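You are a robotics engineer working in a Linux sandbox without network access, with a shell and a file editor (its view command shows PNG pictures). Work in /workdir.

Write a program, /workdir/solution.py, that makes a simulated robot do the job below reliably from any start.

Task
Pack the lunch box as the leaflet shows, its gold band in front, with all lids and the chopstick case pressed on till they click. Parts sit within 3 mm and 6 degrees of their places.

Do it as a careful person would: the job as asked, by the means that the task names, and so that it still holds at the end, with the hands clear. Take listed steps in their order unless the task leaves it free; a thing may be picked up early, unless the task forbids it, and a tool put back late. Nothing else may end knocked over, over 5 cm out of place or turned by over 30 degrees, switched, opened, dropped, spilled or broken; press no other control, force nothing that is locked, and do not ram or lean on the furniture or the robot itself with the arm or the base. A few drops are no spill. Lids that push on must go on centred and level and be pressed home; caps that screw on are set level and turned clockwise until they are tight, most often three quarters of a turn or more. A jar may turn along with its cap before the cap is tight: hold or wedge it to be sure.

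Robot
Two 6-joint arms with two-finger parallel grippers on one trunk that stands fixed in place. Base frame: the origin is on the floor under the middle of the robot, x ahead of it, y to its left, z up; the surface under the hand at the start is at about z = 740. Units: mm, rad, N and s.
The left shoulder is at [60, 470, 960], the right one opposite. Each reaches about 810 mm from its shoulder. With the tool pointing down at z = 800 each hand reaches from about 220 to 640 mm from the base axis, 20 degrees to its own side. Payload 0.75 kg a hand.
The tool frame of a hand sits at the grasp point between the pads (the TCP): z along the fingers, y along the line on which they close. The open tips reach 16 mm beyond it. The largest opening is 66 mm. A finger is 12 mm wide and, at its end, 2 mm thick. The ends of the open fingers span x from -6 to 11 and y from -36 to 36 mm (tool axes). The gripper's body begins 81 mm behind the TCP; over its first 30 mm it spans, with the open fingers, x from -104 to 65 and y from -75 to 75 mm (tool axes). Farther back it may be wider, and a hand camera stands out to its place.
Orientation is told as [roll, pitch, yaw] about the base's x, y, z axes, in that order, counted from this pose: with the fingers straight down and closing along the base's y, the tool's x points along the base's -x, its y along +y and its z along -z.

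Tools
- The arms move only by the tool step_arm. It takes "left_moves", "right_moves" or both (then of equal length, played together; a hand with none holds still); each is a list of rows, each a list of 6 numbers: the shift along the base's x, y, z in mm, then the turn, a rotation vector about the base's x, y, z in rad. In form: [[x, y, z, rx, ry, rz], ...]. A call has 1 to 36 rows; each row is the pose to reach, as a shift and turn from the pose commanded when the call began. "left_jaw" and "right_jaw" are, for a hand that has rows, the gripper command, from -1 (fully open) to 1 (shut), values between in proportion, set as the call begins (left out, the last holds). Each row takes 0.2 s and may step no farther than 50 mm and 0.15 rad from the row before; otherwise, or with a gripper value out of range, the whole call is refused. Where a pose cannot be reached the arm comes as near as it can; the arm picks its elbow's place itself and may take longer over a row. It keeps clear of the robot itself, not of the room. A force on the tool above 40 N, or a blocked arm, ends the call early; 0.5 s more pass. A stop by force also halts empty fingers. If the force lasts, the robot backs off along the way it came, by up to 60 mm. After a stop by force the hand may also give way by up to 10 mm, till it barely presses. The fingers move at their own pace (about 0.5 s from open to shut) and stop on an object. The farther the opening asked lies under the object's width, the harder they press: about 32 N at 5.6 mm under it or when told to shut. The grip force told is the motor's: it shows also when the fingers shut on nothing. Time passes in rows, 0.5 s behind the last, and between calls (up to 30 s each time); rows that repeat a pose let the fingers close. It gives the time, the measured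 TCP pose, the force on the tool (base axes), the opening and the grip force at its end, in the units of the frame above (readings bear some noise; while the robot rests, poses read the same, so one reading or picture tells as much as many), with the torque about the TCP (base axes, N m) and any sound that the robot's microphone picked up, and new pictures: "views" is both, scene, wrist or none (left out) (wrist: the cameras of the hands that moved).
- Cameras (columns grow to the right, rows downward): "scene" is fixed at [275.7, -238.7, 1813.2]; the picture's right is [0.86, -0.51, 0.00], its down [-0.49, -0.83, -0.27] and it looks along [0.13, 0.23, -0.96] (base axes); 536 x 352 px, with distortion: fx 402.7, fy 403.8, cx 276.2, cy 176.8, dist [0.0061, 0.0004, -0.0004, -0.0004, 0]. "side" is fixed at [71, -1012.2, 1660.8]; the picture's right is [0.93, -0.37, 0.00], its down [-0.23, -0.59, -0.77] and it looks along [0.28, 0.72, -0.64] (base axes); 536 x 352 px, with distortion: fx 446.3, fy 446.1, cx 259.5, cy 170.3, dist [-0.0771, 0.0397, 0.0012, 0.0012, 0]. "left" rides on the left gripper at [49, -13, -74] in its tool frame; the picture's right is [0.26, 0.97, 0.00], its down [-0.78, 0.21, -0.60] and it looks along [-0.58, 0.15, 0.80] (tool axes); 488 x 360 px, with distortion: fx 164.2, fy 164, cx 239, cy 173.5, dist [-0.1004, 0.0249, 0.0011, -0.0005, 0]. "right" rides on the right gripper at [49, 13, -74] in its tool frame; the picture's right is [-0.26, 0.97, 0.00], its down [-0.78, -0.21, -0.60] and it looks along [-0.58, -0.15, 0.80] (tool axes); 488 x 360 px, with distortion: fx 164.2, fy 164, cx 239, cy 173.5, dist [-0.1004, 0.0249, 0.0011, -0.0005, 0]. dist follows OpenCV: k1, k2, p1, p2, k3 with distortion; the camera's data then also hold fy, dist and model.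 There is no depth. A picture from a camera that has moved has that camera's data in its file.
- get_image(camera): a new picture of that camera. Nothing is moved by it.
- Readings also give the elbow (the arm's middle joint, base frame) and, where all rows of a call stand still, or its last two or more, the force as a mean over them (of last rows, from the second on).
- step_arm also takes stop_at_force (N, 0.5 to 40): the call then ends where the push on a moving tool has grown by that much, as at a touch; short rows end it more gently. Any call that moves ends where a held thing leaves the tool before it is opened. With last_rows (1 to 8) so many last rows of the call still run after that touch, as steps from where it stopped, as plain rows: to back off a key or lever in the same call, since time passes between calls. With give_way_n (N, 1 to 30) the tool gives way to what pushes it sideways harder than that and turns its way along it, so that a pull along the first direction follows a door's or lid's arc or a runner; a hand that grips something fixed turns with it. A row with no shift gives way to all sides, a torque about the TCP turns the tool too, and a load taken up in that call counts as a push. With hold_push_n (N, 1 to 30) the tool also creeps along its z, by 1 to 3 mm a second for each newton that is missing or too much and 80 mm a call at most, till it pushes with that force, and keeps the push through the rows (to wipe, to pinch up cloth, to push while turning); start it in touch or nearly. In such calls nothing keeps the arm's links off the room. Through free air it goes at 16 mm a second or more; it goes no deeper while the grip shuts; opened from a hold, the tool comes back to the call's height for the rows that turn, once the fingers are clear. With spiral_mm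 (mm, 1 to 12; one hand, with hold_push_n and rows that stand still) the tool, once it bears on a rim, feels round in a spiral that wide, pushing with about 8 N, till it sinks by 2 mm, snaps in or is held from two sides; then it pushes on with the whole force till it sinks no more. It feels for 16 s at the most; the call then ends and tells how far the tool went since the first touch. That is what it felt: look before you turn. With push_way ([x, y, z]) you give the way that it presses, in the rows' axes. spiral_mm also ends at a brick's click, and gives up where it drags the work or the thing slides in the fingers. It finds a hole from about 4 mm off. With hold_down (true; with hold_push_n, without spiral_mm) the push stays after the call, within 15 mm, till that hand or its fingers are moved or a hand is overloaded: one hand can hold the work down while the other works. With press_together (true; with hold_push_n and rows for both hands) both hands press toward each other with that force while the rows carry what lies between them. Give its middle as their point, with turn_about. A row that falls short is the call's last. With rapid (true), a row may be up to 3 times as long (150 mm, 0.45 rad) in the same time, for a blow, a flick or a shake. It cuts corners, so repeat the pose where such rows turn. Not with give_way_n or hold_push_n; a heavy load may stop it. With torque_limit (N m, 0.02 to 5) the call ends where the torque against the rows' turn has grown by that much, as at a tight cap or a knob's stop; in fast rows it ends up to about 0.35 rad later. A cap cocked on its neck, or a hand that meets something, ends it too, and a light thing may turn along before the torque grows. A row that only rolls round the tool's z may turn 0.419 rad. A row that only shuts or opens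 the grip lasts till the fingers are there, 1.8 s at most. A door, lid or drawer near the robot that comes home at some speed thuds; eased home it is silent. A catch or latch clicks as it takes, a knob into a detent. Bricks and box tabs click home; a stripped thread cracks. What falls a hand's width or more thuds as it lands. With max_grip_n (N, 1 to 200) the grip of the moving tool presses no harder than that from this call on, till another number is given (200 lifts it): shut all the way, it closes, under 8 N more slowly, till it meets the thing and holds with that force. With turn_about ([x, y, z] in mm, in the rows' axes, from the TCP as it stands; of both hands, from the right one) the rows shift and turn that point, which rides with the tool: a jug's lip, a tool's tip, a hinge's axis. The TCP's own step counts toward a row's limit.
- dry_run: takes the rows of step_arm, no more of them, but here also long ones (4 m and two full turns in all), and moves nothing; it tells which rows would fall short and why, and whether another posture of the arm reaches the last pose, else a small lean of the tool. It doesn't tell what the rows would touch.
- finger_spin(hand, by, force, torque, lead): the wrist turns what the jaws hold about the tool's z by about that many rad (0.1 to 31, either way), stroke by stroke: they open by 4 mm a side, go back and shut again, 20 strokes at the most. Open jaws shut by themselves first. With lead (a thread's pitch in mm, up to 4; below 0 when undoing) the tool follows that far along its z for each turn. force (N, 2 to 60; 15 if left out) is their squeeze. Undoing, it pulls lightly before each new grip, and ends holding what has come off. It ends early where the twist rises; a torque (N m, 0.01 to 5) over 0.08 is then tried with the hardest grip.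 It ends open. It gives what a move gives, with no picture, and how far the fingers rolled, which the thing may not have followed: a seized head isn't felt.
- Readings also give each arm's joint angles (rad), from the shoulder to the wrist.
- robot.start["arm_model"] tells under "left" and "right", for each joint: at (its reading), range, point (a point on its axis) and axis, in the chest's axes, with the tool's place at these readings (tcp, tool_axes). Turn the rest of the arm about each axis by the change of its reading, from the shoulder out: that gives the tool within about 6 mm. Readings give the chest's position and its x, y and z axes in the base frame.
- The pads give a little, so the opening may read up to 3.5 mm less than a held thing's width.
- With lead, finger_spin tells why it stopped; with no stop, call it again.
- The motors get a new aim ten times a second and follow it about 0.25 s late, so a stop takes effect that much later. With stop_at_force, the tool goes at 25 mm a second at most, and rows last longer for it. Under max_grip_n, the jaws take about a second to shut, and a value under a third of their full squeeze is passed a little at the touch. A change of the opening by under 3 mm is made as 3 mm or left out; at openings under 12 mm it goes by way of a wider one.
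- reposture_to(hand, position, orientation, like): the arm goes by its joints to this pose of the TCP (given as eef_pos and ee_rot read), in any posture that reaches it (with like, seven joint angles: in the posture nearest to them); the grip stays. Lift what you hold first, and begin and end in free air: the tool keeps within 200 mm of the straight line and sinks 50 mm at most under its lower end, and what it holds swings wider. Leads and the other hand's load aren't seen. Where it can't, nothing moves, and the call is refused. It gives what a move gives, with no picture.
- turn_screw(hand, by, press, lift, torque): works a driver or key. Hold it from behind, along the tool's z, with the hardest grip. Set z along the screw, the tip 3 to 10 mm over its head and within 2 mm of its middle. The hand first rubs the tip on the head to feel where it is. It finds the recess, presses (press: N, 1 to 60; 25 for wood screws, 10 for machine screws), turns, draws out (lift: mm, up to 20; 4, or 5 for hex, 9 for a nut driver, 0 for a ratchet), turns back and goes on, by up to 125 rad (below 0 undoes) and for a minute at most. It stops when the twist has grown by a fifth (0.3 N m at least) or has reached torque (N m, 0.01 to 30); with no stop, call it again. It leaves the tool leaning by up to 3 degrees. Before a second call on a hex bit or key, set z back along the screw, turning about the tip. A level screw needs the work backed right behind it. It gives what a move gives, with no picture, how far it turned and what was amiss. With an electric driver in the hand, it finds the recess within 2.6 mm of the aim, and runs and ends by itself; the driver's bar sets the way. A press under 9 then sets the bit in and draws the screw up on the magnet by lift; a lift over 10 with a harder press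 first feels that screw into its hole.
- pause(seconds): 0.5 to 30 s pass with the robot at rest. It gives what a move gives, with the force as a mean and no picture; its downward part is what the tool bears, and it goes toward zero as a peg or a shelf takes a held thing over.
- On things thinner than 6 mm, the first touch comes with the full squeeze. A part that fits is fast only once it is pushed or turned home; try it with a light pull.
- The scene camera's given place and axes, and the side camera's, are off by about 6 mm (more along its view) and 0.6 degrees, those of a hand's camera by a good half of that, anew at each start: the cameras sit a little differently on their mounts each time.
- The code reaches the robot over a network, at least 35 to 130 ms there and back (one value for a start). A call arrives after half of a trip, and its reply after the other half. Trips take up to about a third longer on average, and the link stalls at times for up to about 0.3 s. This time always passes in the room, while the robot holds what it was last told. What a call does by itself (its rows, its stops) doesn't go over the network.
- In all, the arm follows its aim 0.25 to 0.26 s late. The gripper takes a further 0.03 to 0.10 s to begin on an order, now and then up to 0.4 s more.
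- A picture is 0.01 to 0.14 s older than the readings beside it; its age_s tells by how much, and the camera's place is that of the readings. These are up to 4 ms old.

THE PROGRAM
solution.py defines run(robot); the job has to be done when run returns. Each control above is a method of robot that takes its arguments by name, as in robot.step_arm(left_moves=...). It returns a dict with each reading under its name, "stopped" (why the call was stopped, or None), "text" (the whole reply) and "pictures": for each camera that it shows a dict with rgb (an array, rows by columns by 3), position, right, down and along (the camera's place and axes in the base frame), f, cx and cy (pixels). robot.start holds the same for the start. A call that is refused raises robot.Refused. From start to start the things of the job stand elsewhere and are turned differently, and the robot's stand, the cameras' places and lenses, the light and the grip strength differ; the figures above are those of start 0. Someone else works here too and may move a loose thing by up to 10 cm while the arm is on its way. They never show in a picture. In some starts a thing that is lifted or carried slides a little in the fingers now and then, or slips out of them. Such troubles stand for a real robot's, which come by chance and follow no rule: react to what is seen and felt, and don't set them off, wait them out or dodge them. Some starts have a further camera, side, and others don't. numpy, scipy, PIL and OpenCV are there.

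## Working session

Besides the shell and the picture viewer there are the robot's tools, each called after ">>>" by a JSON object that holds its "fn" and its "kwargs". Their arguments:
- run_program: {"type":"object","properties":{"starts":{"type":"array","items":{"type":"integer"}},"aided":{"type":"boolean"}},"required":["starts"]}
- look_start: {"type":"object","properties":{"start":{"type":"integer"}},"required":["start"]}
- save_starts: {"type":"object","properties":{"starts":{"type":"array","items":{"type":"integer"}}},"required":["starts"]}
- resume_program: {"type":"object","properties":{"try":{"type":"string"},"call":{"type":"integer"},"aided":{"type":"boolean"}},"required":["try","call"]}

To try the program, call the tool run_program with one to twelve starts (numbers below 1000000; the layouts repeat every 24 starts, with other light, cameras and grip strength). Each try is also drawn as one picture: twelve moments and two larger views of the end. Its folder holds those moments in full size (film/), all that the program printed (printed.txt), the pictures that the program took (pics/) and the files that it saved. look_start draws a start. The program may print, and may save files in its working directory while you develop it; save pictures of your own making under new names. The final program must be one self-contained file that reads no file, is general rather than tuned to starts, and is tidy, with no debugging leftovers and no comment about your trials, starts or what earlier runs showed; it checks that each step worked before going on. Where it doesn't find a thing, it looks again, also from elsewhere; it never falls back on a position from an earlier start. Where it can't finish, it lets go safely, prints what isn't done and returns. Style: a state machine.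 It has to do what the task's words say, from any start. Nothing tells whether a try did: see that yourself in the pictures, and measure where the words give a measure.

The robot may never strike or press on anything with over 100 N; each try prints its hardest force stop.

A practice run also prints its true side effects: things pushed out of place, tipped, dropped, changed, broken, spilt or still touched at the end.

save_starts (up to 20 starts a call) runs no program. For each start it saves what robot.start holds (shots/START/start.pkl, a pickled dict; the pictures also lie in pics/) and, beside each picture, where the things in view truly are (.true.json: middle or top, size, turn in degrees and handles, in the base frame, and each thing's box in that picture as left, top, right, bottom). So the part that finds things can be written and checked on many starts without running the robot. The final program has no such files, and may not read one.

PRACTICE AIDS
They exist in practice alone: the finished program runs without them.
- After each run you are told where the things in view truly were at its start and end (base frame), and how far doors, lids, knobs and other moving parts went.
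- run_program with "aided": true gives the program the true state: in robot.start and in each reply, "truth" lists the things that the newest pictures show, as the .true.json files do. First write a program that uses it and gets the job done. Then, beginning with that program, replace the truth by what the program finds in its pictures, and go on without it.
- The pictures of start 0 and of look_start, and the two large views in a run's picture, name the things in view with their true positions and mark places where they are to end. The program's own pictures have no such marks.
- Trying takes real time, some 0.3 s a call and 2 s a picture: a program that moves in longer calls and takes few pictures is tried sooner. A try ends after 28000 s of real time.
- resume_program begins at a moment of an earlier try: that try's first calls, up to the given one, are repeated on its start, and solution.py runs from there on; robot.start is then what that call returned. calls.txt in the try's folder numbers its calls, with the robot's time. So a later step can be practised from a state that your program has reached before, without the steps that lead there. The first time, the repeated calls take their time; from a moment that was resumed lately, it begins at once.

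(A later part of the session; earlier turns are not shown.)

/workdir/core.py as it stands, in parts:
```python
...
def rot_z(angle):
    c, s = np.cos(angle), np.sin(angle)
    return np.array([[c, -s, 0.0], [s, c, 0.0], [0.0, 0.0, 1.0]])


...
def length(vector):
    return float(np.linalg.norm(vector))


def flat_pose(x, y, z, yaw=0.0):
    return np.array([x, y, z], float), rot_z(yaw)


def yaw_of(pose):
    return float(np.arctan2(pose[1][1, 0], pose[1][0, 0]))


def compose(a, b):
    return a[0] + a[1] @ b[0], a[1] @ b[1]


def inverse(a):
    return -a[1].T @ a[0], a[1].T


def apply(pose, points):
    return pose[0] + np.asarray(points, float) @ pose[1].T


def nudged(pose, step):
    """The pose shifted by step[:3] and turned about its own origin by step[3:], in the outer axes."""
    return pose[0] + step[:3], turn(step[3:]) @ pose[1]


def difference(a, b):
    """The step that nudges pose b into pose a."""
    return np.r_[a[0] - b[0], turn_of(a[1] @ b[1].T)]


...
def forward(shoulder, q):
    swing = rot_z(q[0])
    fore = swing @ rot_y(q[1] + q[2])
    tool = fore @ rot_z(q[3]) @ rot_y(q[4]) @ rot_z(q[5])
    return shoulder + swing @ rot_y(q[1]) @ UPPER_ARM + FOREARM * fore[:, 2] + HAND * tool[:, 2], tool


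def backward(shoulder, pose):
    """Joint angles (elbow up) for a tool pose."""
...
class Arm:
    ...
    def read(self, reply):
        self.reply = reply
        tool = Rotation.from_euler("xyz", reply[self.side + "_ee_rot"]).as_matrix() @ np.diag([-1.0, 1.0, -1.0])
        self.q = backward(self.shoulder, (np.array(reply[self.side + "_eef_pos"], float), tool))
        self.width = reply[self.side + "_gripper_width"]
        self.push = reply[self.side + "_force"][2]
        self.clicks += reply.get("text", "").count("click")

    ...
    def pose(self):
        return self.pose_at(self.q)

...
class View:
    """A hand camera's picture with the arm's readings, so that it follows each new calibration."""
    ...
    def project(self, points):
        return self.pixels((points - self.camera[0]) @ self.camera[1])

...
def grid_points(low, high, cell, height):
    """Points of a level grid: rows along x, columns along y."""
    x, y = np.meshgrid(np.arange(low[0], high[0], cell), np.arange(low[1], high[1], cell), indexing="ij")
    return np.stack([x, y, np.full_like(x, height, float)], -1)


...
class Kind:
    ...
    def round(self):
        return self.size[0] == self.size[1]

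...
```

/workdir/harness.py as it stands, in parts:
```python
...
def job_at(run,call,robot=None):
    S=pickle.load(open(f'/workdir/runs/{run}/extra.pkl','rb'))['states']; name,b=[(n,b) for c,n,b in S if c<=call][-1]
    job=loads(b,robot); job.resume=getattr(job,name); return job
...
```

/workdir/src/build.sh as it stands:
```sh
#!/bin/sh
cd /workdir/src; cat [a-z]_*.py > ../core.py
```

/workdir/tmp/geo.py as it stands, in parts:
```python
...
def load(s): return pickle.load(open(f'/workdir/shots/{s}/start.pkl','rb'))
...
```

```bash
cd /workdir; awk -F'[][ ]' '$2>=652' runs/020_start7/dbg.txt | cut -c1-190; cat tmp/rel.py tmp/v.py tmp/rep.py; ls tmp
```

```text
[652 1145s] box right [-0.1  0.7 -1.   0. ] 0.94 82
[652 1145s] part kimchi cup right [-0.7  0.  -0.4  0. ] 0.94 45
[652 1145s] PLACED kimchi cup [ 0.1 -0.7 12.5] False
[652 1145s] STATE next_step kimchi cup
[652 1145s] STATE approach cup lid
[652 1145s] plan right 3.4 [0. 0. 7.] 0.0 True
[656 1152s] part cup lid right [-0.2  0.2 -0.6 -0. ] 1.0 57
[656 1152s] STATE take cup lid
[659 1155s] part cup lid right [-0.5 -0.1 -0.6 -0. ] 0.86 48
[662 1160s] at [-0.4  0.6  1.6  0.1 -0.2 -0. ]
[663 1164s] gripped 46.4 8.1 [-1.6  0.3  0.2  0.2  0.1 -0.4]
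[665 1167s] STATE carry cup lid
[668 1172s] held [ 0.4 -1.2  0.3  2.7  0.9 -0. ] 0.78 32 46.4
[668 1172s] box right [-0.1 -0.1 -1.1  0.3] 0.84 83
[668 1172s] part kimchi cup right [-0.3  0.  -0.  -0. ] 0.92 11
[672 1177s] held [ 0.3  0.2 -0.5  1.3  0.2 -0. ] 0.72 29 46.4
[672 1177s] box right [-0.   0.1 -0.7  0. ] 0.88 57
[672 1177s] part kimchi cup right [0. 0. 0. 0.] 0.0 0
[675 1183s] over [-0.2  0.3 -0.3 -0.3  0.1 -0. ]
[675 1183s] STATE set_on cup lid
[677 1186s]   sink 1.5 [-0.7  0.1 -0.4] [1.0, 1.7, 4.9] 46.4
[678 1187s]   sink 3.0 [-1.   0.3 -1.8] [1.4, 1.6, 4.9] 46.4
[679 1188s]   sink 4.5 [-0.9 -0.1 -3. ] [0.2, 0.3, 5.3] 46.4
[680 1190s]   sink 6.0 [-0.7  0.1 -3.2] [0.5, -0.3, 6.0] 46.4
[681 1190s]   sink 7.5 [-0.2  0.2 -5.3] [1.3, 1.0, 7.7] 46.4
[682 1192s]   sink 9.0 [-0.2  0.4 -5.5] [0.6, 0.9, 8.7] 46.4
[683 1192s]   sink 10.5 [-0.7  0.5 -6.4] [0.4, -0.5, 9.0] 46.4
[684 1194s]   sink 12.0 [-0.8  0.9 -7.2] [0.0, -0.7, 10.0] 46.7
[684 1194s] down [-0.8  1.   2.8  0.4 -0.  -0.2] 10.0
[686 1195s] peek
[692 1205s] STATE press cup lid
[694 1206s] part cup lid right [0.1 1.4 1.1 0. ] 0.67 38
[699 1215s]   sink 1.5 [-0.9 -0.6 -1.4] [0.9, 1.1, 3.0] 0.0
[700 1216s]   sink 3.0 [-1.  -0.6 -2.5] [0.2, 2.1, 3.7] 0.0
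[701 1217s]   sink 4.5 [-1.1 -0.5 -4.2] [1.7, 1.4, 3.7] 0.0
[702 1218s]   sink 6.0 [-1.  -0.4 -4.9] [0.3, 0.6, 4.7] 0.0
[703 1219s]   sink 7.5 [-0.9 -0.2 -5.1] [0.3, -0.2, 7.7] 0.0
[704 1220s]   sink 9.0 [-0.9  0.3 -5.4] [1.0, 1.1, 10.6] 0.0
[705 1221s]   sink 10.5 [-0.8  0.5 -5.5] [-0.5, -2.7, 12.7] 0.0
[706 1222s]   sink 12.0 [-0.8  0.8 -5.5] [-1.3, -3.8, 12.2] 0.0
[707 1223s]   sink 13.5 [-0.3  1.1 -5.4] [-1.2, -2.8, 15.6] 0.0
[708 1224s]   sink 15.0 [-0.1  1.7 -5.5] [-1.1, -3.8, 17.1] 0.0
[709 1225s]   sink 16.5 [-0.2  2.2 -5.5] [-3.0, -6.7, 20.6] 0.0
[710 1226s]   sink 18.0 [ 0.2  2.8 -5.6] [-1.0, -4.3, 20.0] 0.0
[711 1228s] KEY heard snap
[711 1228s]   sink 19.5 [ 0.1  2.8 -6.7] [-3.7, -10.2, 20.8] 0.0
[712 1228s]   sink 21.0 [ 0.2  3.1 -6.7] [-3.3, -8.9, 22.1] 0.0
[713 1230s]   sink 22.5 [ 0.6  3.7 -6.8] [-5.6, -11.7, 23.9] 0.0
[714 1230s]   sink 24.0 [ 0.7  3.9 -6.9] [-5.3, -12.3, 26.9] 0.0
[717 1236s] STATE inspect cup lid
[719 1237s] box right [ 0.3  0.3 -0.8 -0.2] 0.92 77
[719 1237s] part cup lid right [ 1.2  3.6  1.1 -0. ] 0.95 54
[719 1237s] PLACED cup lid [-5.   1.3  0.1] False
[719 1237s] STATE next_step cup lid
[719 1237s] STATE approach cup lid
[719 1237s] plan right 4.5 [0. 0. 7.] 0.0 True
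[723 1246s] part cup lid right [-0.2  0.3 -0.8 -0. ] 0.98 56
[723 1246s] STATE take cup lid
[726 1249s] part cup lid right [-0.5  0.2 -1.3 -0. ] 0.8 45
[730 1257s] at [-0.4  0.1  0.3 -0.1 -0.  -0.1]
[731 1260s] gripped 46.4 8.7 [-0.7  0.1  0.  -0.1 -0.  -0.1]
[733 1263s] STATE carry cup lid
[736 1269s] held [ 0.9 -1.2 -1.6  2.6  0.9 -0. ] 0.71 30 46.2
[736 1269s] box right [-0.1 -0.2 -1.  -0.4] 0.9 69
[736 1269s] part kimchi cup right [-0.2  0.9  0.  -0. ] 0.6 6
[740 1275s] held [-0.1  0.2 -0.4  1.4  0.8  0. ] 0.52 22 46.2
[740 1275s] box right [ 0.   0.4 -0.7  0.2] 0.9 63
[740 1275s] part kimchi cup right [0. 0. 0. 0.] 0.0 0
[742 1278s] over [-0.1  0.5 -0.1  0.1  0.1  0.2]
[742 1278s] STATE set_on cup lid
[744 1281s]   sink 1.5 [-0.8 -0.  -1.4] [0.5, 1.5, 3.3] 46.2
[745 1282s]   sink 3.0 [-0.5 -0.2 -3.1] [0.5, 1.6, 4.0] 46.2
[746 1283s]   sink 4.5 [-0.6 -0.2 -3.5] [0.9, 0.1, 5.6] 46.2
[747 1284s]   sink 6.0 [-0.5  0.1 -4.3] [1.5, -0.3, 5.6] 46.2
[748 1286s]   sink 7.5 [-0.5  0.2 -4.8] [0.9, 1.0, 8.1] 46.2
[749 1286s]   sink 9.0 [-0.6  0.3 -5.3] [-0.4, -1.1, 10.4] 46.2
[749 1286s] down [-0.5  0.4  4.7  0.3 -0.2  0.2] 10.4
[751 1288s] peek
[757 1298s] STATE press cup lid
[759 1299s] part cup lid right [0.2 1.7 1.2 0. ] 0.95 54
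[765 1310s]   sink 1.5 [-0.8 -0.1 -1.3] [1.8, 2.1, 3.2] 0.0
[766 1311s]   sink 3.0 [-1.1  0.2 -2.7] [0.1, 1.9, 4.2] 0.0
[767 1312s]   sink 4.5 [-1.1 -0.  -4.4] [0.4, 0.7, 2.4] 0.0
[768 1313s]   sink 6.0 [-1.   0.4 -5. ] [-0.5, -0.2, 5.1] 0.0
[769 1314s]   sink 7.5 [-0.9  0.8 -5.2] [-0.3, -1.5, 6.7] 0.0
[770 1315s]   sink 9.0 [-0.8  0.9 -5.5] [1.2, -0.8, 10.4] 0.0
[771 1316s]   sink 10.5 [-0.8  1.2 -5.6] [0.3, -1.3, 11.9] 0.0
[772 1317s]   sink 12.0 [-0.1  1.8 -5.6] [1.0, -0.5, 14.7] 0.0
[773 1318s]   sink 13.5 [ 0.1  2.2 -5.7] [-2.8, -2.6, 18.7] 0.0
[774 1319s] KEY heard snap
[774 1319s]   sink 15.0 [ 0.2  2.4 -6.7] [-0.2, -4.0, 17.5] 0.0
[775 1320s]   sink 16.5 [ 0.4  3.  -6.7] [-0.2, -3.3, 19.2] 0.0
[776 1321s]   sink 18.0 [ 0.7  3.7 -7.1] [-2.3, -3.1, 21.1] 0.0
[777 1322s]   sink 19.5 [ 0.7  4.2 -7.1] [-2.5, -4.1, 25.2] 0.0
[778 1323s]   sink 21.0 [ 1.   4.6 -7. ] [-2.4, -6.3, 27.0] 0.0
[779 1324s]   sink 22.5 [ 1.1  5.  -6.9] [-2.8, -7.5, 28.5] 0.0
[780 1325s]   sink 24.0 [ 1.3  5.7 -7.1] [-3.2, -8.1, 31.8] 0.0
[783 1331s] STATE inspect cup lid
[785 1332s] box right [ 0.3  0.6 -0.7 -0.2] 0.91 80
[785 1332s] part cup lid right [ 2.1  5.3  0.9 -0. ] 0.93 53
[785 1332s] PLACED cup lid [-7.   2.4  0.3] False
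[785 1332s] STATE next_step cup lid
[785 1332s] STATE approach box lid
[785 1332s] plan right 0.8 [ 0.  0. 22.] 0.0 True
[789 1339s] part box lid right [-0.5 -0.3 -0.2 -0.1] 0.95 60
[792 1344s] part box lid right [-0.1  0.9 -0.6 -0. ] 1.0 73
[792 1344s] STATE take box lid
[795 1347s] part box lid right [ 0.   0.  -0.9  0.3] 1.0 72
[800 1358s] at [-0.6  0.6  0.7 -0.4  0.6 -0.1]
[801 1360s] gripped 27.8 33.1 [-0.2  0.5  0.1 -0.2  0.3 -0. ]
[803 1364s] STATE carry box lid
[806 1369s] held [-0.2  0.1 -1.3  0.3 -0.2  0.2] 0.84 41 27.8
[806 1369s] box right [-0.3  0.  -0.   0.4] 0.5 25
[810 1375s] held [-0.  -0.1 -0.1 -0.2  0.1 -0. ] 0.82 40 27.8
[810 1375s] box right [-0.1  0.  -0.   0.2] 0.42 22
[812 1378s] over [-0.2 -0.8 -0.8 -0.3  0.3  0.2]
[812 1378s] STATE set_on box lid
[814 1381s]   sink 1.5 [-0.5 -0.5 -2.2] [1.5, 2.4, 1.9] 27.8
[815 1382s]   sink 3.0 [-0.4 -0.4 -2.5] [2.6, 2.5, 2.4] 27.8
[816 1383s]   sink 4.5 [-0.  -0.4 -3.1] [2.7, 1.6, 4.3] 27.8
[817 1384s]   sink 6.0 [ 0.2 -0.3 -5.9] [1.8, 1.1, 1.8] 27.8
[818 1385s]   sink 7.5 [ 0.2 -0.  -6.7] [2.3, 1.7, 2.6] 27.8
[819 1386s]   sink 9.0 [ 0.2  0.3 -6.9] [1.3, 0.3, 4.8] 27.8
[820 1387s]   sink 10.5 [ 0.3  0.3 -7.2] [2.7, 2.6, 7.2] 27.8
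[821 1388s]   sink 12.0 [ 0.4  0.3 -7.3] [1.4, 0.4, 11.5] 27.8
[822 1389s]   sink 13.5 [ 0.5  0.4 -7.3] [1.2, 0.4, 12.9] 27.8
[823 1390s]   sink 15.0 [ 0.4  0.6 -7.5] [0.6, -1.0, 16.0] 27.8
[824 1391s]   sink 16.5 [ 0.5  0.7 -7.5] [1.5, 1.0, 17.1] 27.8
[825 1392s]   sink 18.0 [ 0.6  0.9 -7.6] [-0.3, -1.5, 19.6] 27.8
[825 1392s] down [ 0.7  1.   2.3  0.4 -0.   0.3] 19.6
[826 1395s] STOPPED stopped in row 12 (left hand): the force on the tool passed its limit at 40 N (the readings are from after the stop) (hand on the other arm); the commanded pose is now th
[826 1395s] KEY heard snap
[826 1395s] KEY stops so far 1, the hardest at 40 N
[827 1396s] KEY stops so far 1, the hardest at 40 N
[827 1396s] STATE recover box lid
[828 1398s] KEY stops so far 1, the hardest at 40 N
[828 1398s] STATE carry box lid
[829 1399s] STOPPED stopped in row 5 (right hand): the force on the tool passed its limit at 40 N (the readings are from after the stop) (hand on the other arm); the commanded pose is now th
[829 1399s] KEY stops so far 2, the hardest at 40 N
[830 1400s] KEY stops so far 2, the hardest at 40 N
[830 1400s] STATE recover box lid
[831 1402s] KEY stops so far 2, the hardest at 40 N
[831 1402s] STATE carry box lid
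[832 1403s] STOPPED stopped in row 4 (right hand): the force on the tool passed its limit at 40 N (the readings are from after the stop); the commanded pose is now the measured one
[832 1403s] KEY stops so far 3, the hardest at 40 N
Refused: it found no way there; nothing moved
"python rel.py run [call]: truth relative to the box"
import pickle,sys,numpy as np
def rel(T):
    b=next(t for t in T if t['name']=='lunch box'); a=np.radians(b['yaw']); R=np.array([[np.cos(a),np.sin(a)],[-np.sin(a),np.cos(a)]]); out=[]
    for t in T:
        d=R@(np.array(t['centre'][:2])-b['centre'][:2])
        if t is not b and abs(d[0])<125 and abs(d[1])<95: out.append(f"{t['name'][:12]} {d[0]:.1f},{d[1]:.1f} z{t['foot_top_z'][0]-740:.0f} y{(t['yaw']-b['yaw']+180)%360-180:.0f} t{t['tilt']}")
    return f"box {b['centre']} {b['yaw']} t{b['tilt']} | "+' | '.join(out)
if __name__=='__main__':
    L=pickle.load(open(f'/workdir/runs/{sys.argv[1]}/log.pkl','rb')); base=pickle.load(open(f'/workdir/runs/{sys.argv[1]}/extra.pkl','rb')).get('base',0)
    for c in sys.argv[2:]: print(c,rel(L[int(c)-base if int(c)>0 else int(c)][2]['truth']))
"python v.py run idx... : show pictures by call index (zoom)"
from rep import *
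run=sys.argv[1]; L,A,V=views_of(run); k=float(sys.argv[2]); ims=[]
for a in sys.argv[3:]:
    a=a.split(':'); v=next(v for v in V if v.i==int(a[0])); im=draw(v,k=k,mask=False)
    if len(a)>1:
        x0,y0,x1,y1=[int(int(t)*k) for t in a[1].split(',')]; im=im[y0:y1,x0:x1]
    ims.append(np.ascontiguousarray(im))
h=max(i.shape[0] for i in ims); w=max(i.shape[1] for i in ims); n=max(1,min(len(ims),1500//w))
out=np.zeros((h*((len(ims)+n-1)//n),w*n,3),np.uint8)
for j,i in enumerate(ims): out[j//n*h:j//n*h+i.shape[0],j%n*w:j%n*w+i.shape[1]]=i
cv2.imwrite('a.png',out[...,::-1])
"replay helpers: Views from logs"
import sys; sys.path.insert(0,'/workdir')
import pickle, numpy as np, cv2
import core as C
from geo import save, grid, load
np.set_printoptions(suppress=True,precision=2,linewidth=170)
class Fake:
    def __init__(s,start): s.start=start
def arms_of(start): return {h:C.Arm(Fake(start),h) for h in ('left','right')}
def views_of(run):
    L=pickle.load(open(f'/workdir/runs/{run}/log.pkl','rb')); A=arms_of(L[0][2]); V=[]
    try:
        X=pickle.load(open(f'/workdir/runs/{run}/extra.pkl','rb'))
        for a,c in zip(A.values(),X['cal']):
            a.offset,a.mount=c[:2]
            if len(c)>2: a.base=c[2]
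        A['left'].X=X
    except (FileNotFoundError,KeyError): pass
    for i,e in enumerate(L):
        r=e[2]
        if 'left_eef_pos' in r:
            for a in A.values(): a.read(r)
        for c,p in (r.get('pictures') or {}).items():
            if c in A: v=C.View(p,A[c]); v.i=i; V.append(v)
    for a in A.values():
        W=[v for v in V if v.arm is a]
        a.tint=C.tint_of(W[:12])
    return L,A,V
def draw(v,pts=(),k=1,mask=True,gamma=.8):
    im=255*(v.rgb/255)**gamma
    if mask: im[v.hidden>0]=im[v.hidden>0]*.8+[0,0,50]
    im=cv2.resize(im.clip(0,255).astype(np.uint8),None,fx=k,fy=k,interpolation=cv2.INTER_CUBIC)
    for X,c in pts:
        for u in v.project(np.array(X).reshape(-1,3)): cv2.circle(im,tuple(int(round((x+.5)*k-.5)) for x in u),1 if k>1 else 0,c,-1)
    return im
a.png
b.png
c.png
c1.py
c8.npy
d.png
d2.py
dims.py
e1.pkl
e1.py
e2.pkl
e2.py
e3.py
e3b.py
e3c.py
e4.py
e5.py
e6.py
e7.py
e_008_start33_left.png
e_008_start33_right.png
e_008_start9_left.png
e_008_start9_right.png
f5.py
fing.py
fitleaf.py
geo.py
j1.py
j2.py
jl.py
leaf.py
m0.png
m1.png
m1.py
m2.png
mont.py
pan2.png
pan3.png
pan4.png
pan6.png
pan7.png
pan8.png
pl.py
rel.py
rep.py
sim.py
stack.py
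sysid.py
t1.py
t10.py
t11.py
t12.py
t13.py
t2.py
t3.pkl
t3.py
t4.py
t5.py
t6.py
t7.py
t8.py
t9.py
tab.py
v.py
vis.py
```

```bash
cd /workdir/tmp; cat > k1.py <<'E'
from rep import *
import harness
np.set_printoptions(suppress=True,precision=2,linewidth=170)
run='020_start7'; L=pickle.load(open(f'/workdir/runs/{run}/log.pkl','rb'))
rows=[]
for c0,c1,h in ((692,714,'right'),(757,780,'right'),(812,825,'right'),(329,346,'left'),(379,396,'left')):
    job=harness.job_at(run,c0); a=job.arms[h=='right']; cmd=a.command
    for c in range(c0+1,c1+1):
        n,k,r=L[c]
        if n=='step_arm' and h+'_moves' in k:
            cmd=C.nudged(cmd,np.array(k[h+'_moves'][-1])); a.read(r)
            lead=C.backward(a.shoulder,cmd)-a.q
            J=np.array([C.difference(C.forward(a.shoulder,a.q+1e-5*e),C.forward(a.shoulder,a.q)) for e in np.eye(6)]).T/1e-5
            W=np.r_[np.array(r[h+'_force'])/1000,r[h+'_wrist_torque']]
            tau=J.T@W
            rows.append((c0,lead,tau))
            if c0==757: print(c,lead*1000,tau)
for j in range(6):
    out=[]
    for c0 in (692,757,812,329,379):
        x=np.array([l[j] for c,l,t in rows if c==c0]); y=np.array([t[j] for c,l,t in rows if c==c0])
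        p=np.polyfit(x,y,1); out.append((round(p[0],1),round(p[1],2),round(np.std(y-np.polyval(p,x)),2),round(np.ptp(x)*1000)))
    print(j,[tuple(float(v) for v in o) for o in out])
E
python k1.py; ls -la --time-style=full-iso ../runs/020_start7 ../runs/019_start7 | head -30; tail -3 ../runs/020_start7/calls.txt | cut -c1-200
```

```text
760 [ -0.08 -26.78 -13.04   0.75   2.07  -3.64] [-0.43  1.19 -0.69 -0.1  -0.76  0.03]
761 [-1.31 -2.75 -4.06  4.71 -4.64 -7.45] [-0.13 -1.22 -0.31  0.07  0.46  0.04]
762 [ 0.73 -2.64 -2.48  6.52 -4.09 -8.98] [-0.24 -1.64 -1.56 -0.12 -0.22 -0.07]
763 [ 0.96 -3.81 -1.64  2.54 -1.65 -4.24] [-0.29 -1.52 -1.43 -0.11 -0.18 -0.03]
764 [ 0.21 -4.18 -2.38  3.43 -5.43 -3.63] [-0.36 -1.28 -0.66 -0.02  0.25  0.05]
765 [-0.01 -3.4  -1.27  1.98 -5.66 -2.72] [-0.27 -1.54 -1.51  0.03 -0.25 -0.  ]
766 [-1.5  -2.95 -1.52  3.66 -4.47 -7.  ] [ 0.35 -1.79 -1.33  0.23 -0.02 -0.01]
767 [-1.17 -2.71 -2.85  3.38 -3.44 -6.18] [ 0.   -0.87 -0.57  0.04  0.15  0.  ]
768 [-1.41 -1.82 -0.63  3.41 -6.54 -6.48] [ 0.16 -1.81 -0.67  0.13  0.43  0.01]
769 [-2.22  0.93 -0.    4.84 -7.91 -8.14] [-0.13 -2.31 -0.61 -0.01  0.65 -0.01]
770 [-1.86  4.21 -0.91  4.47 -8.02 -8.34] [-0.59 -4.13 -1.98 -0.15  0.37  0.01]
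771 [-1.74  7.39 -0.84  3.14 -9.62 -7.29] [-0.34 -4.58 -1.93  0.02  0.62  0.01]
772 [ -1.32   9.91   1.07   4.   -11.23  -8.37] [-0.43 -5.98 -2.99 -0.06  0.39 -0.02]
773 [ -0.48  12.97   1.36   2.02 -12.15  -6.11] [ 0.57 -6.91 -2.27  0.47  1.37  0.05]
774 [ -0.96  14.53   0.28   3.25 -10.68  -7.09] [-0.66 -6.53 -2.13 -0.15  1.17  0.  ]
775 [ -0.64  17.58   1.44   1.22 -12.26  -7.37] [-0.52 -7.46 -2.85 -0.11  0.96 -0.  ]
776 [ -0.39  20.46   0.86   0.52 -10.16  -6.32] [ 0.31 -7.95 -2.76  0.21  1.34  0.02]
777 [ -1.14  23.26   2.17   1.08 -12.98  -5.47] [ 0.23 -9.52 -3.28  0.19  1.59 -0.  ]
778 [ -1.31  26.81   2.11   1.83 -13.52  -8.02] [-0.23 -9.98 -2.94  0.01  1.96 -0.  ]
779 [ -0.9   30.05   2.91   0.56 -15.93  -6.78] [ -0.26 -10.47  -2.84  -0.02   2.17  -0.06]
780 [ -1.4   32.99   3.09   0.63 -15.4   -7.13] [ -0.26 -11.7   -3.23   0.     2.39  -0.01]
0 [(190.2, -0.25, 0.18, 3.0), (-23.3, -0.19, 0.32, 3.0), (123.7, -0.49, 0.17, 2.0), (-11.1, -0.1, 0.29, 6.0), (-29.1, 0.11, 0.22, 14.0)]
1 [(-230.7, -3.4, 0.86, 58.0), (-253.5, -2.86, 0.82, 60.0), (-492.8, -5.29, 0.49, 19.0), (-61.9, -1.83, 1.76, 38.0), (-55.5, -2.22, 1.24, 40.0)]
2 [(-33.6, -1.55, 0.63, 14.0), (-201.5, -1.99, 0.7, 16.0), (-383.7, -1.58, 0.84, 9.0), (-322.2, -2.28, 1.25, 21.0), (-281.7, -1.48, 1.15, 22.0)]
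3 [(19.8, -0.11, 0.09, 3.0), (-21.3, 0.09, 0.14, 6.0), (-91.9, 0.4, 0.11, 4.0), (12.4, -0.01, 0.11, 8.0), (-12.0, 0.1, 0.08, 15.0)]
4 [(-185.9, -0.88, 0.28, 25.0), (-166.3, -0.67, 0.32, 18.0), (-62.2, -0.78, 0.2, 17.0), (-66.2, -0.08, 1.26, 19.0), (175.3, -0.07, 1.18, 17.0)]
5 [(1.2, -0.03, 0.03, 5.0), (6.7, 0.04, 0.03, 6.0), (-11.7, -0.04, 0.03, 9.0), (-9.9, 0.01, 0.03, 7.0), (-2.5, 0.03, 0.03, 12.0)]
../runs/019_start7:
total 31176
drwxr-xr-x  4 agent agent     4096 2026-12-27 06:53:36.336150063 +0000 .
drwxr-xr-x 20 agent agent     4096 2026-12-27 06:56:23.496156172 +0000 ..
-rw-r--r--  1 agent agent     6796 1970-01-01 00:00:00.000000000 +0000 calls.txt
-rw-r--r--  1 agent agent     5762 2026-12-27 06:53:19.572149450 +0000 dbg.txt
-rw-r--r--  1 agent agent     1107 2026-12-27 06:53:21.921844489 +0000 extra.pkl
drwxr-xr-x  2 agent agent     4096 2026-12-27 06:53:36.216150058 +0000 film
-rw-r--r--  1 agent agent  1335137 1970-01-01 00:00:00.000000000 +0000 film.png
-rw-r--r--  1 agent agent 30547127 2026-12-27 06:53:21.916149536 +0000 log.pkl
drwxr-xr-x  2 agent agent     4096 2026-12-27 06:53:21.884865841 +0000 pics
-rw-r--r--  1 agent agent        0 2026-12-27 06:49:37.533907483 +0000 printed.txt
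-rw-r--r--  1 agent agent       88 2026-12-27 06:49:37.283541478 +0000 solution.py

../runs/020_start7:
total 73348
drwxr-xr-x  4 agent agent     4096 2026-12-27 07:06:25.020178157 +0000 .
drwxr-xr-x 20 agent agent     4096 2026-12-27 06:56:23.496156172 +0000 ..
-rw-r--r--  1 agent agent    17341 1970-01-01 00:00:00.000000000 +0000 calls.txt
-rw-r--r--  1 agent agent    28862 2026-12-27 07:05:53.664177011 +0000 dbg.txt
-rw-r--r--  1 agent agent  1468848 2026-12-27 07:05:53.664177011 +0000 extra.pkl
drwxr-xr-x  2 agent agent     4096 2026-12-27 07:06:24.956178155 +0000 film
-rw-r--r--  1 agent agent  1334411 1970-01-01 00:00:00.000000000 +0000 film.png
-rw-r--r--  1 agent agent 72211733 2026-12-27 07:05:53.660177011 +0000 log.pkl
drwxr-xr-x  2 agent agent    12288 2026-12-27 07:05:37.036712162 +0000 pics
-rw-r--r--  1 agent agent      901 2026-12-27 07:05:53.608177009 +0000 printed.txt
-rw-r--r--  1 agent agent       90 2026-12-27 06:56:23.501711686 +0000 solution.py
830 1399.9 s reposture_to
831 1401.6 s step_arm
832 1402.9 s step_arm
```

```bash
cd /workdir/tmp; df -h /workdir | tail -1; python v.py 020_start7 2.5 410:140,120,340,290 424:140,120,340,290 434:140,120,340,290 470:140,120,340,290 483:140,120,340,290 495:140,120,340,290 568:140,120,340,290 582:140,120,340,290 591:140,120,340,290
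```

```text
/dev/vda        252G  2.2G   79G   3% /
```

View /workdir/tmp/a.png

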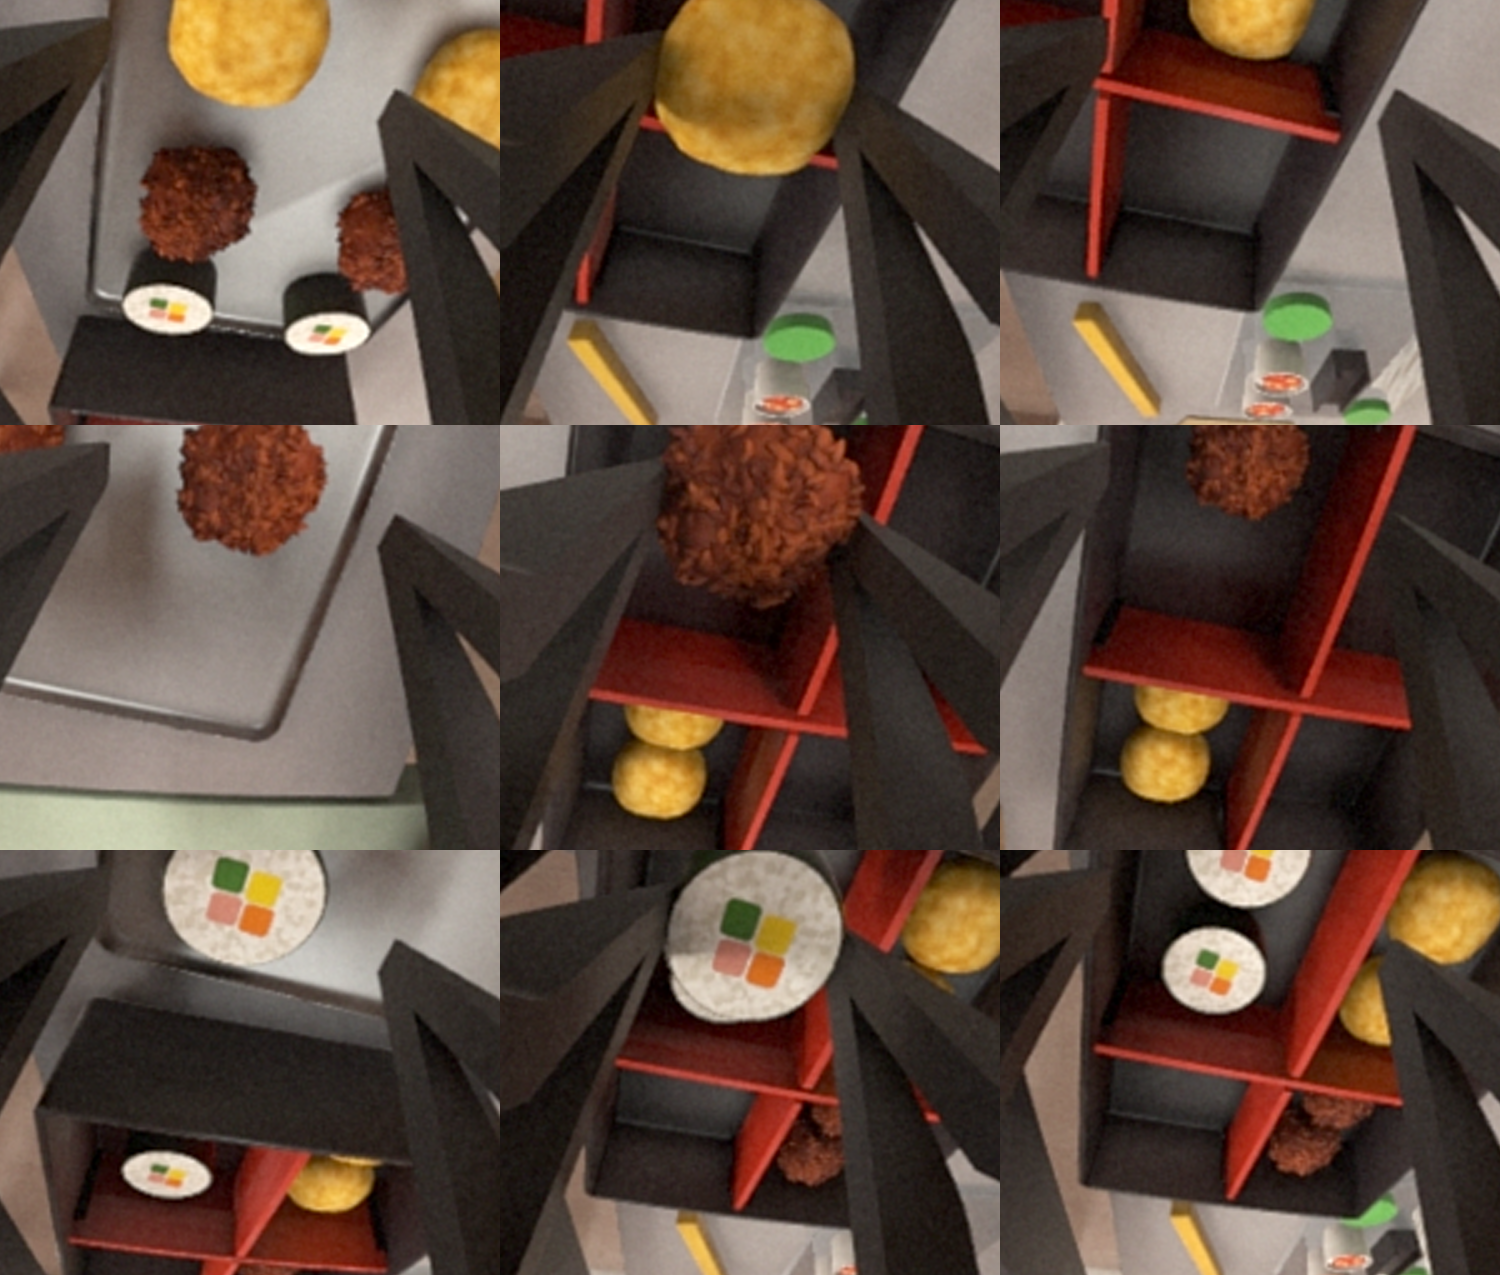

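```bash
cd /workdir/src; cat >> e_parts.py <<'E'


def skin_of(kind, view, pose, half=14.0):
    """The fine pattern on a food's top, in a square of the food's frame."""
    points = apply(pose, grid_points((-half, -half), (half + 0.1, half + 0.1), 0.7, kind.size[2] - 1.0))
    pixels = view.project(points).astype(np.float32)
    patch = np.log(cv2.remap(view.rgb, pixels[..., 0], pixels[..., 1], cv2.INTER_CUBIC).clip(0) + 25)
    return cv2.GaussianBlur(patch, (0, 0), 1.0) - cv2.GaussianBlur(patch, (0, 0), 5.0)


def fit_skin(kind, skin, view, pose, across, height):
    """Where a food with this skin lies, near a pose that may be off by across and height; and how well it matches."""
    def moved(step):
        return compose(pose, flat_pose(*step[:3], step[3] / 20))

    def misses(step):
        seen = skin_of(kind, view, moved(step))
        return np.r_[(seen / length(seen) - skin / length(skin)).ravel() * 14, step[2] / height]
    trials = []
    for yaw in np.radians(np.arange(-30, 31, 5)):
        match = cv2.matchTemplate(skin_of(kind, view, moved([0, 0, 0, 20 * yaw]), 14.0 + across), skin, cv2.TM_CCOEFF_NORMED)
        spot = 0.7 * np.array(np.unravel_index(match.argmax(), match.shape)) - across
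        trials.append((match.max(), np.r_[rot_z(yaw)[:2, :2] @ spot, 0, 20 * yaw]))
    step = max(trials, key=lambda trial: trial[0])[1]
    for _ in range(6):
        slope = np.array([(misses(step + 0.25 * e) - misses(step - 0.25 * e)) / 0.5 for e in np.eye(4)]).T
        step = step - np.linalg.lstsq(slope, misses(step), rcond=None)[0].clip(-1, 1)
    return moved(step), 1 - length(misses(step)[:-1] / 14) ** 2 / 2
E
sh build.sh; cd ../tmp; cat >> rep.py <<'E'
import harness, builtins
builtins.say=lambda *a: None
_L={}
def log_of(run):
    if run not in _L: _L.clear(); _L[run]=pickle.load(open(f'/workdir/runs/{run}/log.pkl','rb')),pickle.load(open(f'/workdir/runs/{run}/extra.pkl','rb'))
    return _L[run]
def view_at(run,call,job=None):
    L,X=log_of(run); b=X.get('base',0); job=job or harness.job_at(run,call); (h,p),=L[call-b][2]['pictures'].items()
    a=job.arms[h=='right']; a.read(L[call-b-1][2]); return C.View(p,a)
def truth_at(run,call):
    L,X=log_of(run); return L[call-X.get('base',0)][2]['truth']
E
cat > s1.py <<'E'
from rep import *
import time
run='020_start7'
for low,held,ins in ((410,(420,424),434),(441,(450,454),463),(470,(479,483),495),(503,(514,518),530),(537,(548,552),561),(568,(578,582),591)):
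    j=harness.job_at(run,held[0]-2); kind=j.part.kind
    skin=C.skin_of(kind,view_at(run,low),j.part.pose)
    T0=min((t for t in truth_at(run,low) if t['name'].split()[-1][:4] in kind.name or kind.name[:4] in t['name']),key=lambda t:C.length(t['centre'][:2]-j.part.pose[0][:2]))
    print(kind.name,'true start',T0['centre'],T0['yaw'],'seen',j.part.pose[0],np.degrees(C.yaw_of(j.part.pose)).round(1))
    for c in held:
        v=view_at(run,c); exp=C.compose(v.tool,C.inverse(j.plan.grip)); t=time.time()
        p,s=C.fit_skin(kind,skin,v,exp,7.0,2.0); d=C.compose(C.inverse(exp),p)
        T=min(truth_at(run,c),key=lambda t:C.length(t['centre']-p[0]-13*C.UP))
        print('  held',d[0],np.degrees(C.yaw_of(d)).round(1),round(s,2),'abs',p[0],np.degrees(C.yaw_of(p)).round(1),'true',T['centre'],T['yaw'],T['tilt'],round(time.time()-t,2))
    j=harness.job_at(run,ins); v=view_at(run,ins)
    p,s=C.fit_skin(kind,skin,v,j.part.pose,4.2,0.3); d=C.compose(C.inverse(j.part.pose),p)
    T=min(truth_at(run,ins),key=lambda t:C.length(t['centre']-p[0]-13*C.UP))
    print('  insp',d[0],np.degrees(C.yaw_of(d)).round(1),round(s,2),'abs',p[0],np.degrees(C.yaw_of(p)).round(1),'true',T['centre'],T['yaw'],T['tilt'])
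E
python s1.py
```

```text
croquette true start [306.0, 300.0, 757.0] -99.0 seen [312.9 298.7 743.9] -99.0
  held [ 1.6  0.6 -4.2] 1.1 0.72 abs [348.8   7.9 830.7] -95.8 true [342.0, 12.0, 848.0] -97.0 1 0.03
  held [ 1.7  0.5 -4.3] 1.1 0.72 abs [350.    7.4 793.5] -95.5 true [343.0, 12.0, 811.0] -97.0 0 0.03
  insp [-5.7 -1.5  0. ] -30.0 0.0 abs [391.3 291.  743.8] -129.0 true [385.0, 287.0, 757.0] -99.0 0
croquette true start [385.0, 287.0, 757.0] -99.0 seen [391.7 285.5 743.8] -99.0
  held [ 1.8  0.5 -4.1] 1.2 0.74 abs [357.1  55.5 833.2] -96.5 true [350.0, 60.0, 850.0] -98.0 0 0.03
  held [ 1.8  0.5 -4.2] 0.8 0.73 abs [359.1  54.7 796.5] -96.6 true [352.0, 59.0, 814.0] -98.0 0 0.03
  insp [-5.7 -1.5  0. ] -30.0 -0.02 abs [301.  236.2 743.9] -129.0 true [295.0, 232.0, 760.0] -99.0 0
chicken bite true start [295.0, 232.0, 760.0] -99.0 seen [302.3 230.2 743.9] -99.0
  held [ 0.3  0.1 -2.3] -3.2 0.71 abs [ 335.5 -101.1  831.1] -100.8 true [329.0, -99.0, 849.0] -101.0 0 0.03
  held [ 0.4  0.1 -1.8] -3.3 0.59 abs [ 336.6 -101.3  795.3] -101.1 true [330.0, -99.0, 813.0] -102.0 1 0.03
  insp [-1.1 -2.7 -0.1] -2.1 0.16 abs [377.4 217.5 743.8] -101.1 true [374.0, 219.0, 760.0] -99.0 0
chicken bite true start [374.0, 219.0, 760.0] -99.0 seen [380.5 217.  743.9] -99.0
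  held [-1.8 -0.3  0. ] 5.8 0.67 abs [344.9 -51.1 835.7] -91.5 true [338.0, -50.0, 852.0] -99.0 1 0.03
  held [ 5.5  4.4 -0. ] 27.5 0.21 abs [351.  -57.7 799.3] -69.5 true [341.0, -49.0, 815.0] -99.0 1 0.03
  insp [-5.7 -1.5  0. ] -30.0 0.04 abs [369.7 154.6 743.9] -129.0 true [363.0, 153.0, 755.0] -99.0 0
rice roll true start [363.0, 153.0, 755.0] -99.0 seen [369.6 149.7 743.9] -99.0
  held [ 0.9  0.6 -6. ] -11.2 0.88 abs [269.4  18.2 830.3] -108.6 true [262.0, 23.0, 845.0] -106.0 1 0.03
  held [ 1.1  0.7 -6. ] -10.2 0.86 abs [269.2  17.8 793.1] -107.7 true [262.0, 23.0, 808.0] -106.0 0 0.03
  insp [-5.7 -1.5  0. ] -30.0 0.01 abs [291.3 168.4 743.9] -129.0 true [284.0, 166.0, 755.0] -99.0 0
rice roll true start [284.0, 166.0, 755.0] -99.0 seen [290.7 162.6 743.9] -99.0
  held [ 1.1  0.3 -3. ] -3.1 0.92 abs [275.8  67.3 833.9] -100.9 true [269.0, 72.0, 848.0] -99.0 1 0.03
  held [ 1.   0.3 -2.9] -3.2 0.92 abs [274.1  68.5 798. ] -100.5 true [268.0, 74.0, 812.0] -99.0 1 0.03
  insp [-0.8  6.8  0.1] -31.1 0.18 abs [ 415.  -325.3  752. ] 163.9 true [410.0, -317.0, 765.0] -45.0 0
```

```bash
cd /workdir/tmp; cat > s2.py <<'E'
from rep import *
from scipy.optimize import least_squares
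run='020_start7'; ims=[]
for low,held,ins in ((410,(420,424),434),(441,(450,454),463),(470,(479,483),495),(503,(514,518),530),(537,(548,552),561),(568,(578,582),591)):
    j=harness.job_at(run,held[0]-2); kind=j.part.kind; vl=view_at(run,low)
    skin=C.skin_of(kind,vl,j.part.pose); big=[C.skin_of(kind,vl,j.part.pose,25)]
    print(kind.name, 'low cam in part',C.apply(C.inverse(j.part.pose),vl.camera[0]))
    for c in held[:1]:
        v=view_at(run,c); exp=C.compose(v.tool,C.inverse(j.plan.grip)); 
        p,s=C.fit_skin(kind,skin,v,exp,7.0,0.1)
        def f(x):
            P=C.compose(p,(np.r_[x[:2],0],C.rot_z(x[2]/20)@np.array([[1+x[3]/20,x[5]/20,0],[x[5]/20,1+x[4]/20,0],[0,0,1]])))
            seen=C.skin_of(kind,v,P); return (seen/C.length(seen)-skin/C.length(skin)).ravel()
        x=np.zeros(6)
        for _ in range(10):
            J=np.array([(f(x+.2*e)-f(x-.2*e))/.4 for e in np.eye(6)]).T; x-=np.linalg.lstsq(J,f(x),rcond=None)[0]
        print('  cam',C.apply(C.inverse(exp),v.camera[0]),C.compose(C.inverse(exp),p)[0],'scale',1+x[3:5]/20,x[5]/20,round(s,2),round(1-f(x)@f(x)/2,2),v.width)
        big.append(C.skin_of(kind,v,p,25))
    j=harness.job_at(run,ins-1); v=view_at(run,ins)
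    p,s=C.fit_skin(kind,skin,v,j.part.pose,4.2,0.3); d=C.compose(C.inverse(j.part.pose),p)
    T=min(truth_at(run,ins),key=lambda t:C.length(t['centre']-p[0]-13*C.UP))
    print('  insp',d[0],np.degrees(C.yaw_of(d)).round(1),round(s,2),'abs',p[0],np.degrees(C.yaw_of(p)).round(1),'true',T['centre'],T['yaw'],T['tilt'])
    big.append(C.skin_of(kind,v,p,25)); ims.append(np.vstack([b/b[18:-18,18:-18].std() for b in big]))
cv2.imwrite('a.png',cv2.resize((128+40*np.hstack(ims)).clip(0,255).astype(np.uint8)[...,::-1],None,fx=3,fy=3))
E
python s2.py
```

```text
croquette low cam in part [-44.1 -11.6 122.4]
  cam [-45.1 -12.6  93.3] [-1.7 -0.1 -0.1] scale [0.9 0.9] -0.017069005878875033 0.59 0.74 40.8
  insp [-0.6  1.  -0.1] 0.3 0.81 abs [351.9   7.  743.9] -96.7 true [345.0, 9.0, 757.0] -97.0 0
croquette low cam in part [-44.3 -10.7 121.6]
  cam [-44.  -12.6  93.5] [-1.2 -0.  -0.1] scale [1.  0.9] -0.008126962215465027 0.61 0.76 41.0
  insp [ 0.1  0.4 -0.1] -0.1 0.83 abs [359.1  56.1 743.9] -97.7 true [352.0, 58.0, 757.0] -97.0 0
chicken bite low cam in part [ 21.4  13.1 136.5]
  cam [ 20.9  12.6 102.4] [ 0.9  0.5 -0.1] scale [1. 1.] -0.0075502143445191905 0.67 0.71 38.1
  insp [ 1.   0.6 -0. ] -3.1 0.63 abs [ 340.  -104.7  744. ] -100.6 true [333.0, -102.0, 760.0] -102.0 0
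chicken bite low cam in part [-47.5  -9.  126. ]
  cam [-51.2 -12.6  90.7] [-1.8 -0.3 -0. ] scale [0.9 1. ] -0.0012464947998523713 0.67 0.7 38.1
  insp [-0.6  0.8  0.1] -2.4 0.5 abs [347.8 -53.1 744.1] -99.7 true [341.0, -51.0, 760.0] -101.0 0
rice roll low cam in part [-45.1 -11.  118.5]
  cam [-44.8 -12.6  95.9] [-2.4 -0.4 -0.1] scale [1.  0.8] 0.021817175032992964 0.73 0.97 34.3
  insp [-1.3  1.2 -0. ] -8.1 0.99 abs [270.8  17.6 744. ] -105.5 true [264.0, 21.0, 755.0] -106.0 0
rice roll low cam in part [-44.5 -10.4 119.4]
  cam [-44.4 -12.6  96.7] [-0.6 -0.1 -0. ] scale [1.  0.9] 0.004234982997877524 0.89 0.97 36.7
  insp [-1.7  0.9 -0. ] -0.8 0.99 abs [276.6  70.1 744. ] -98.0 true [270.0, 73.0, 755.0] -98.0 0
```

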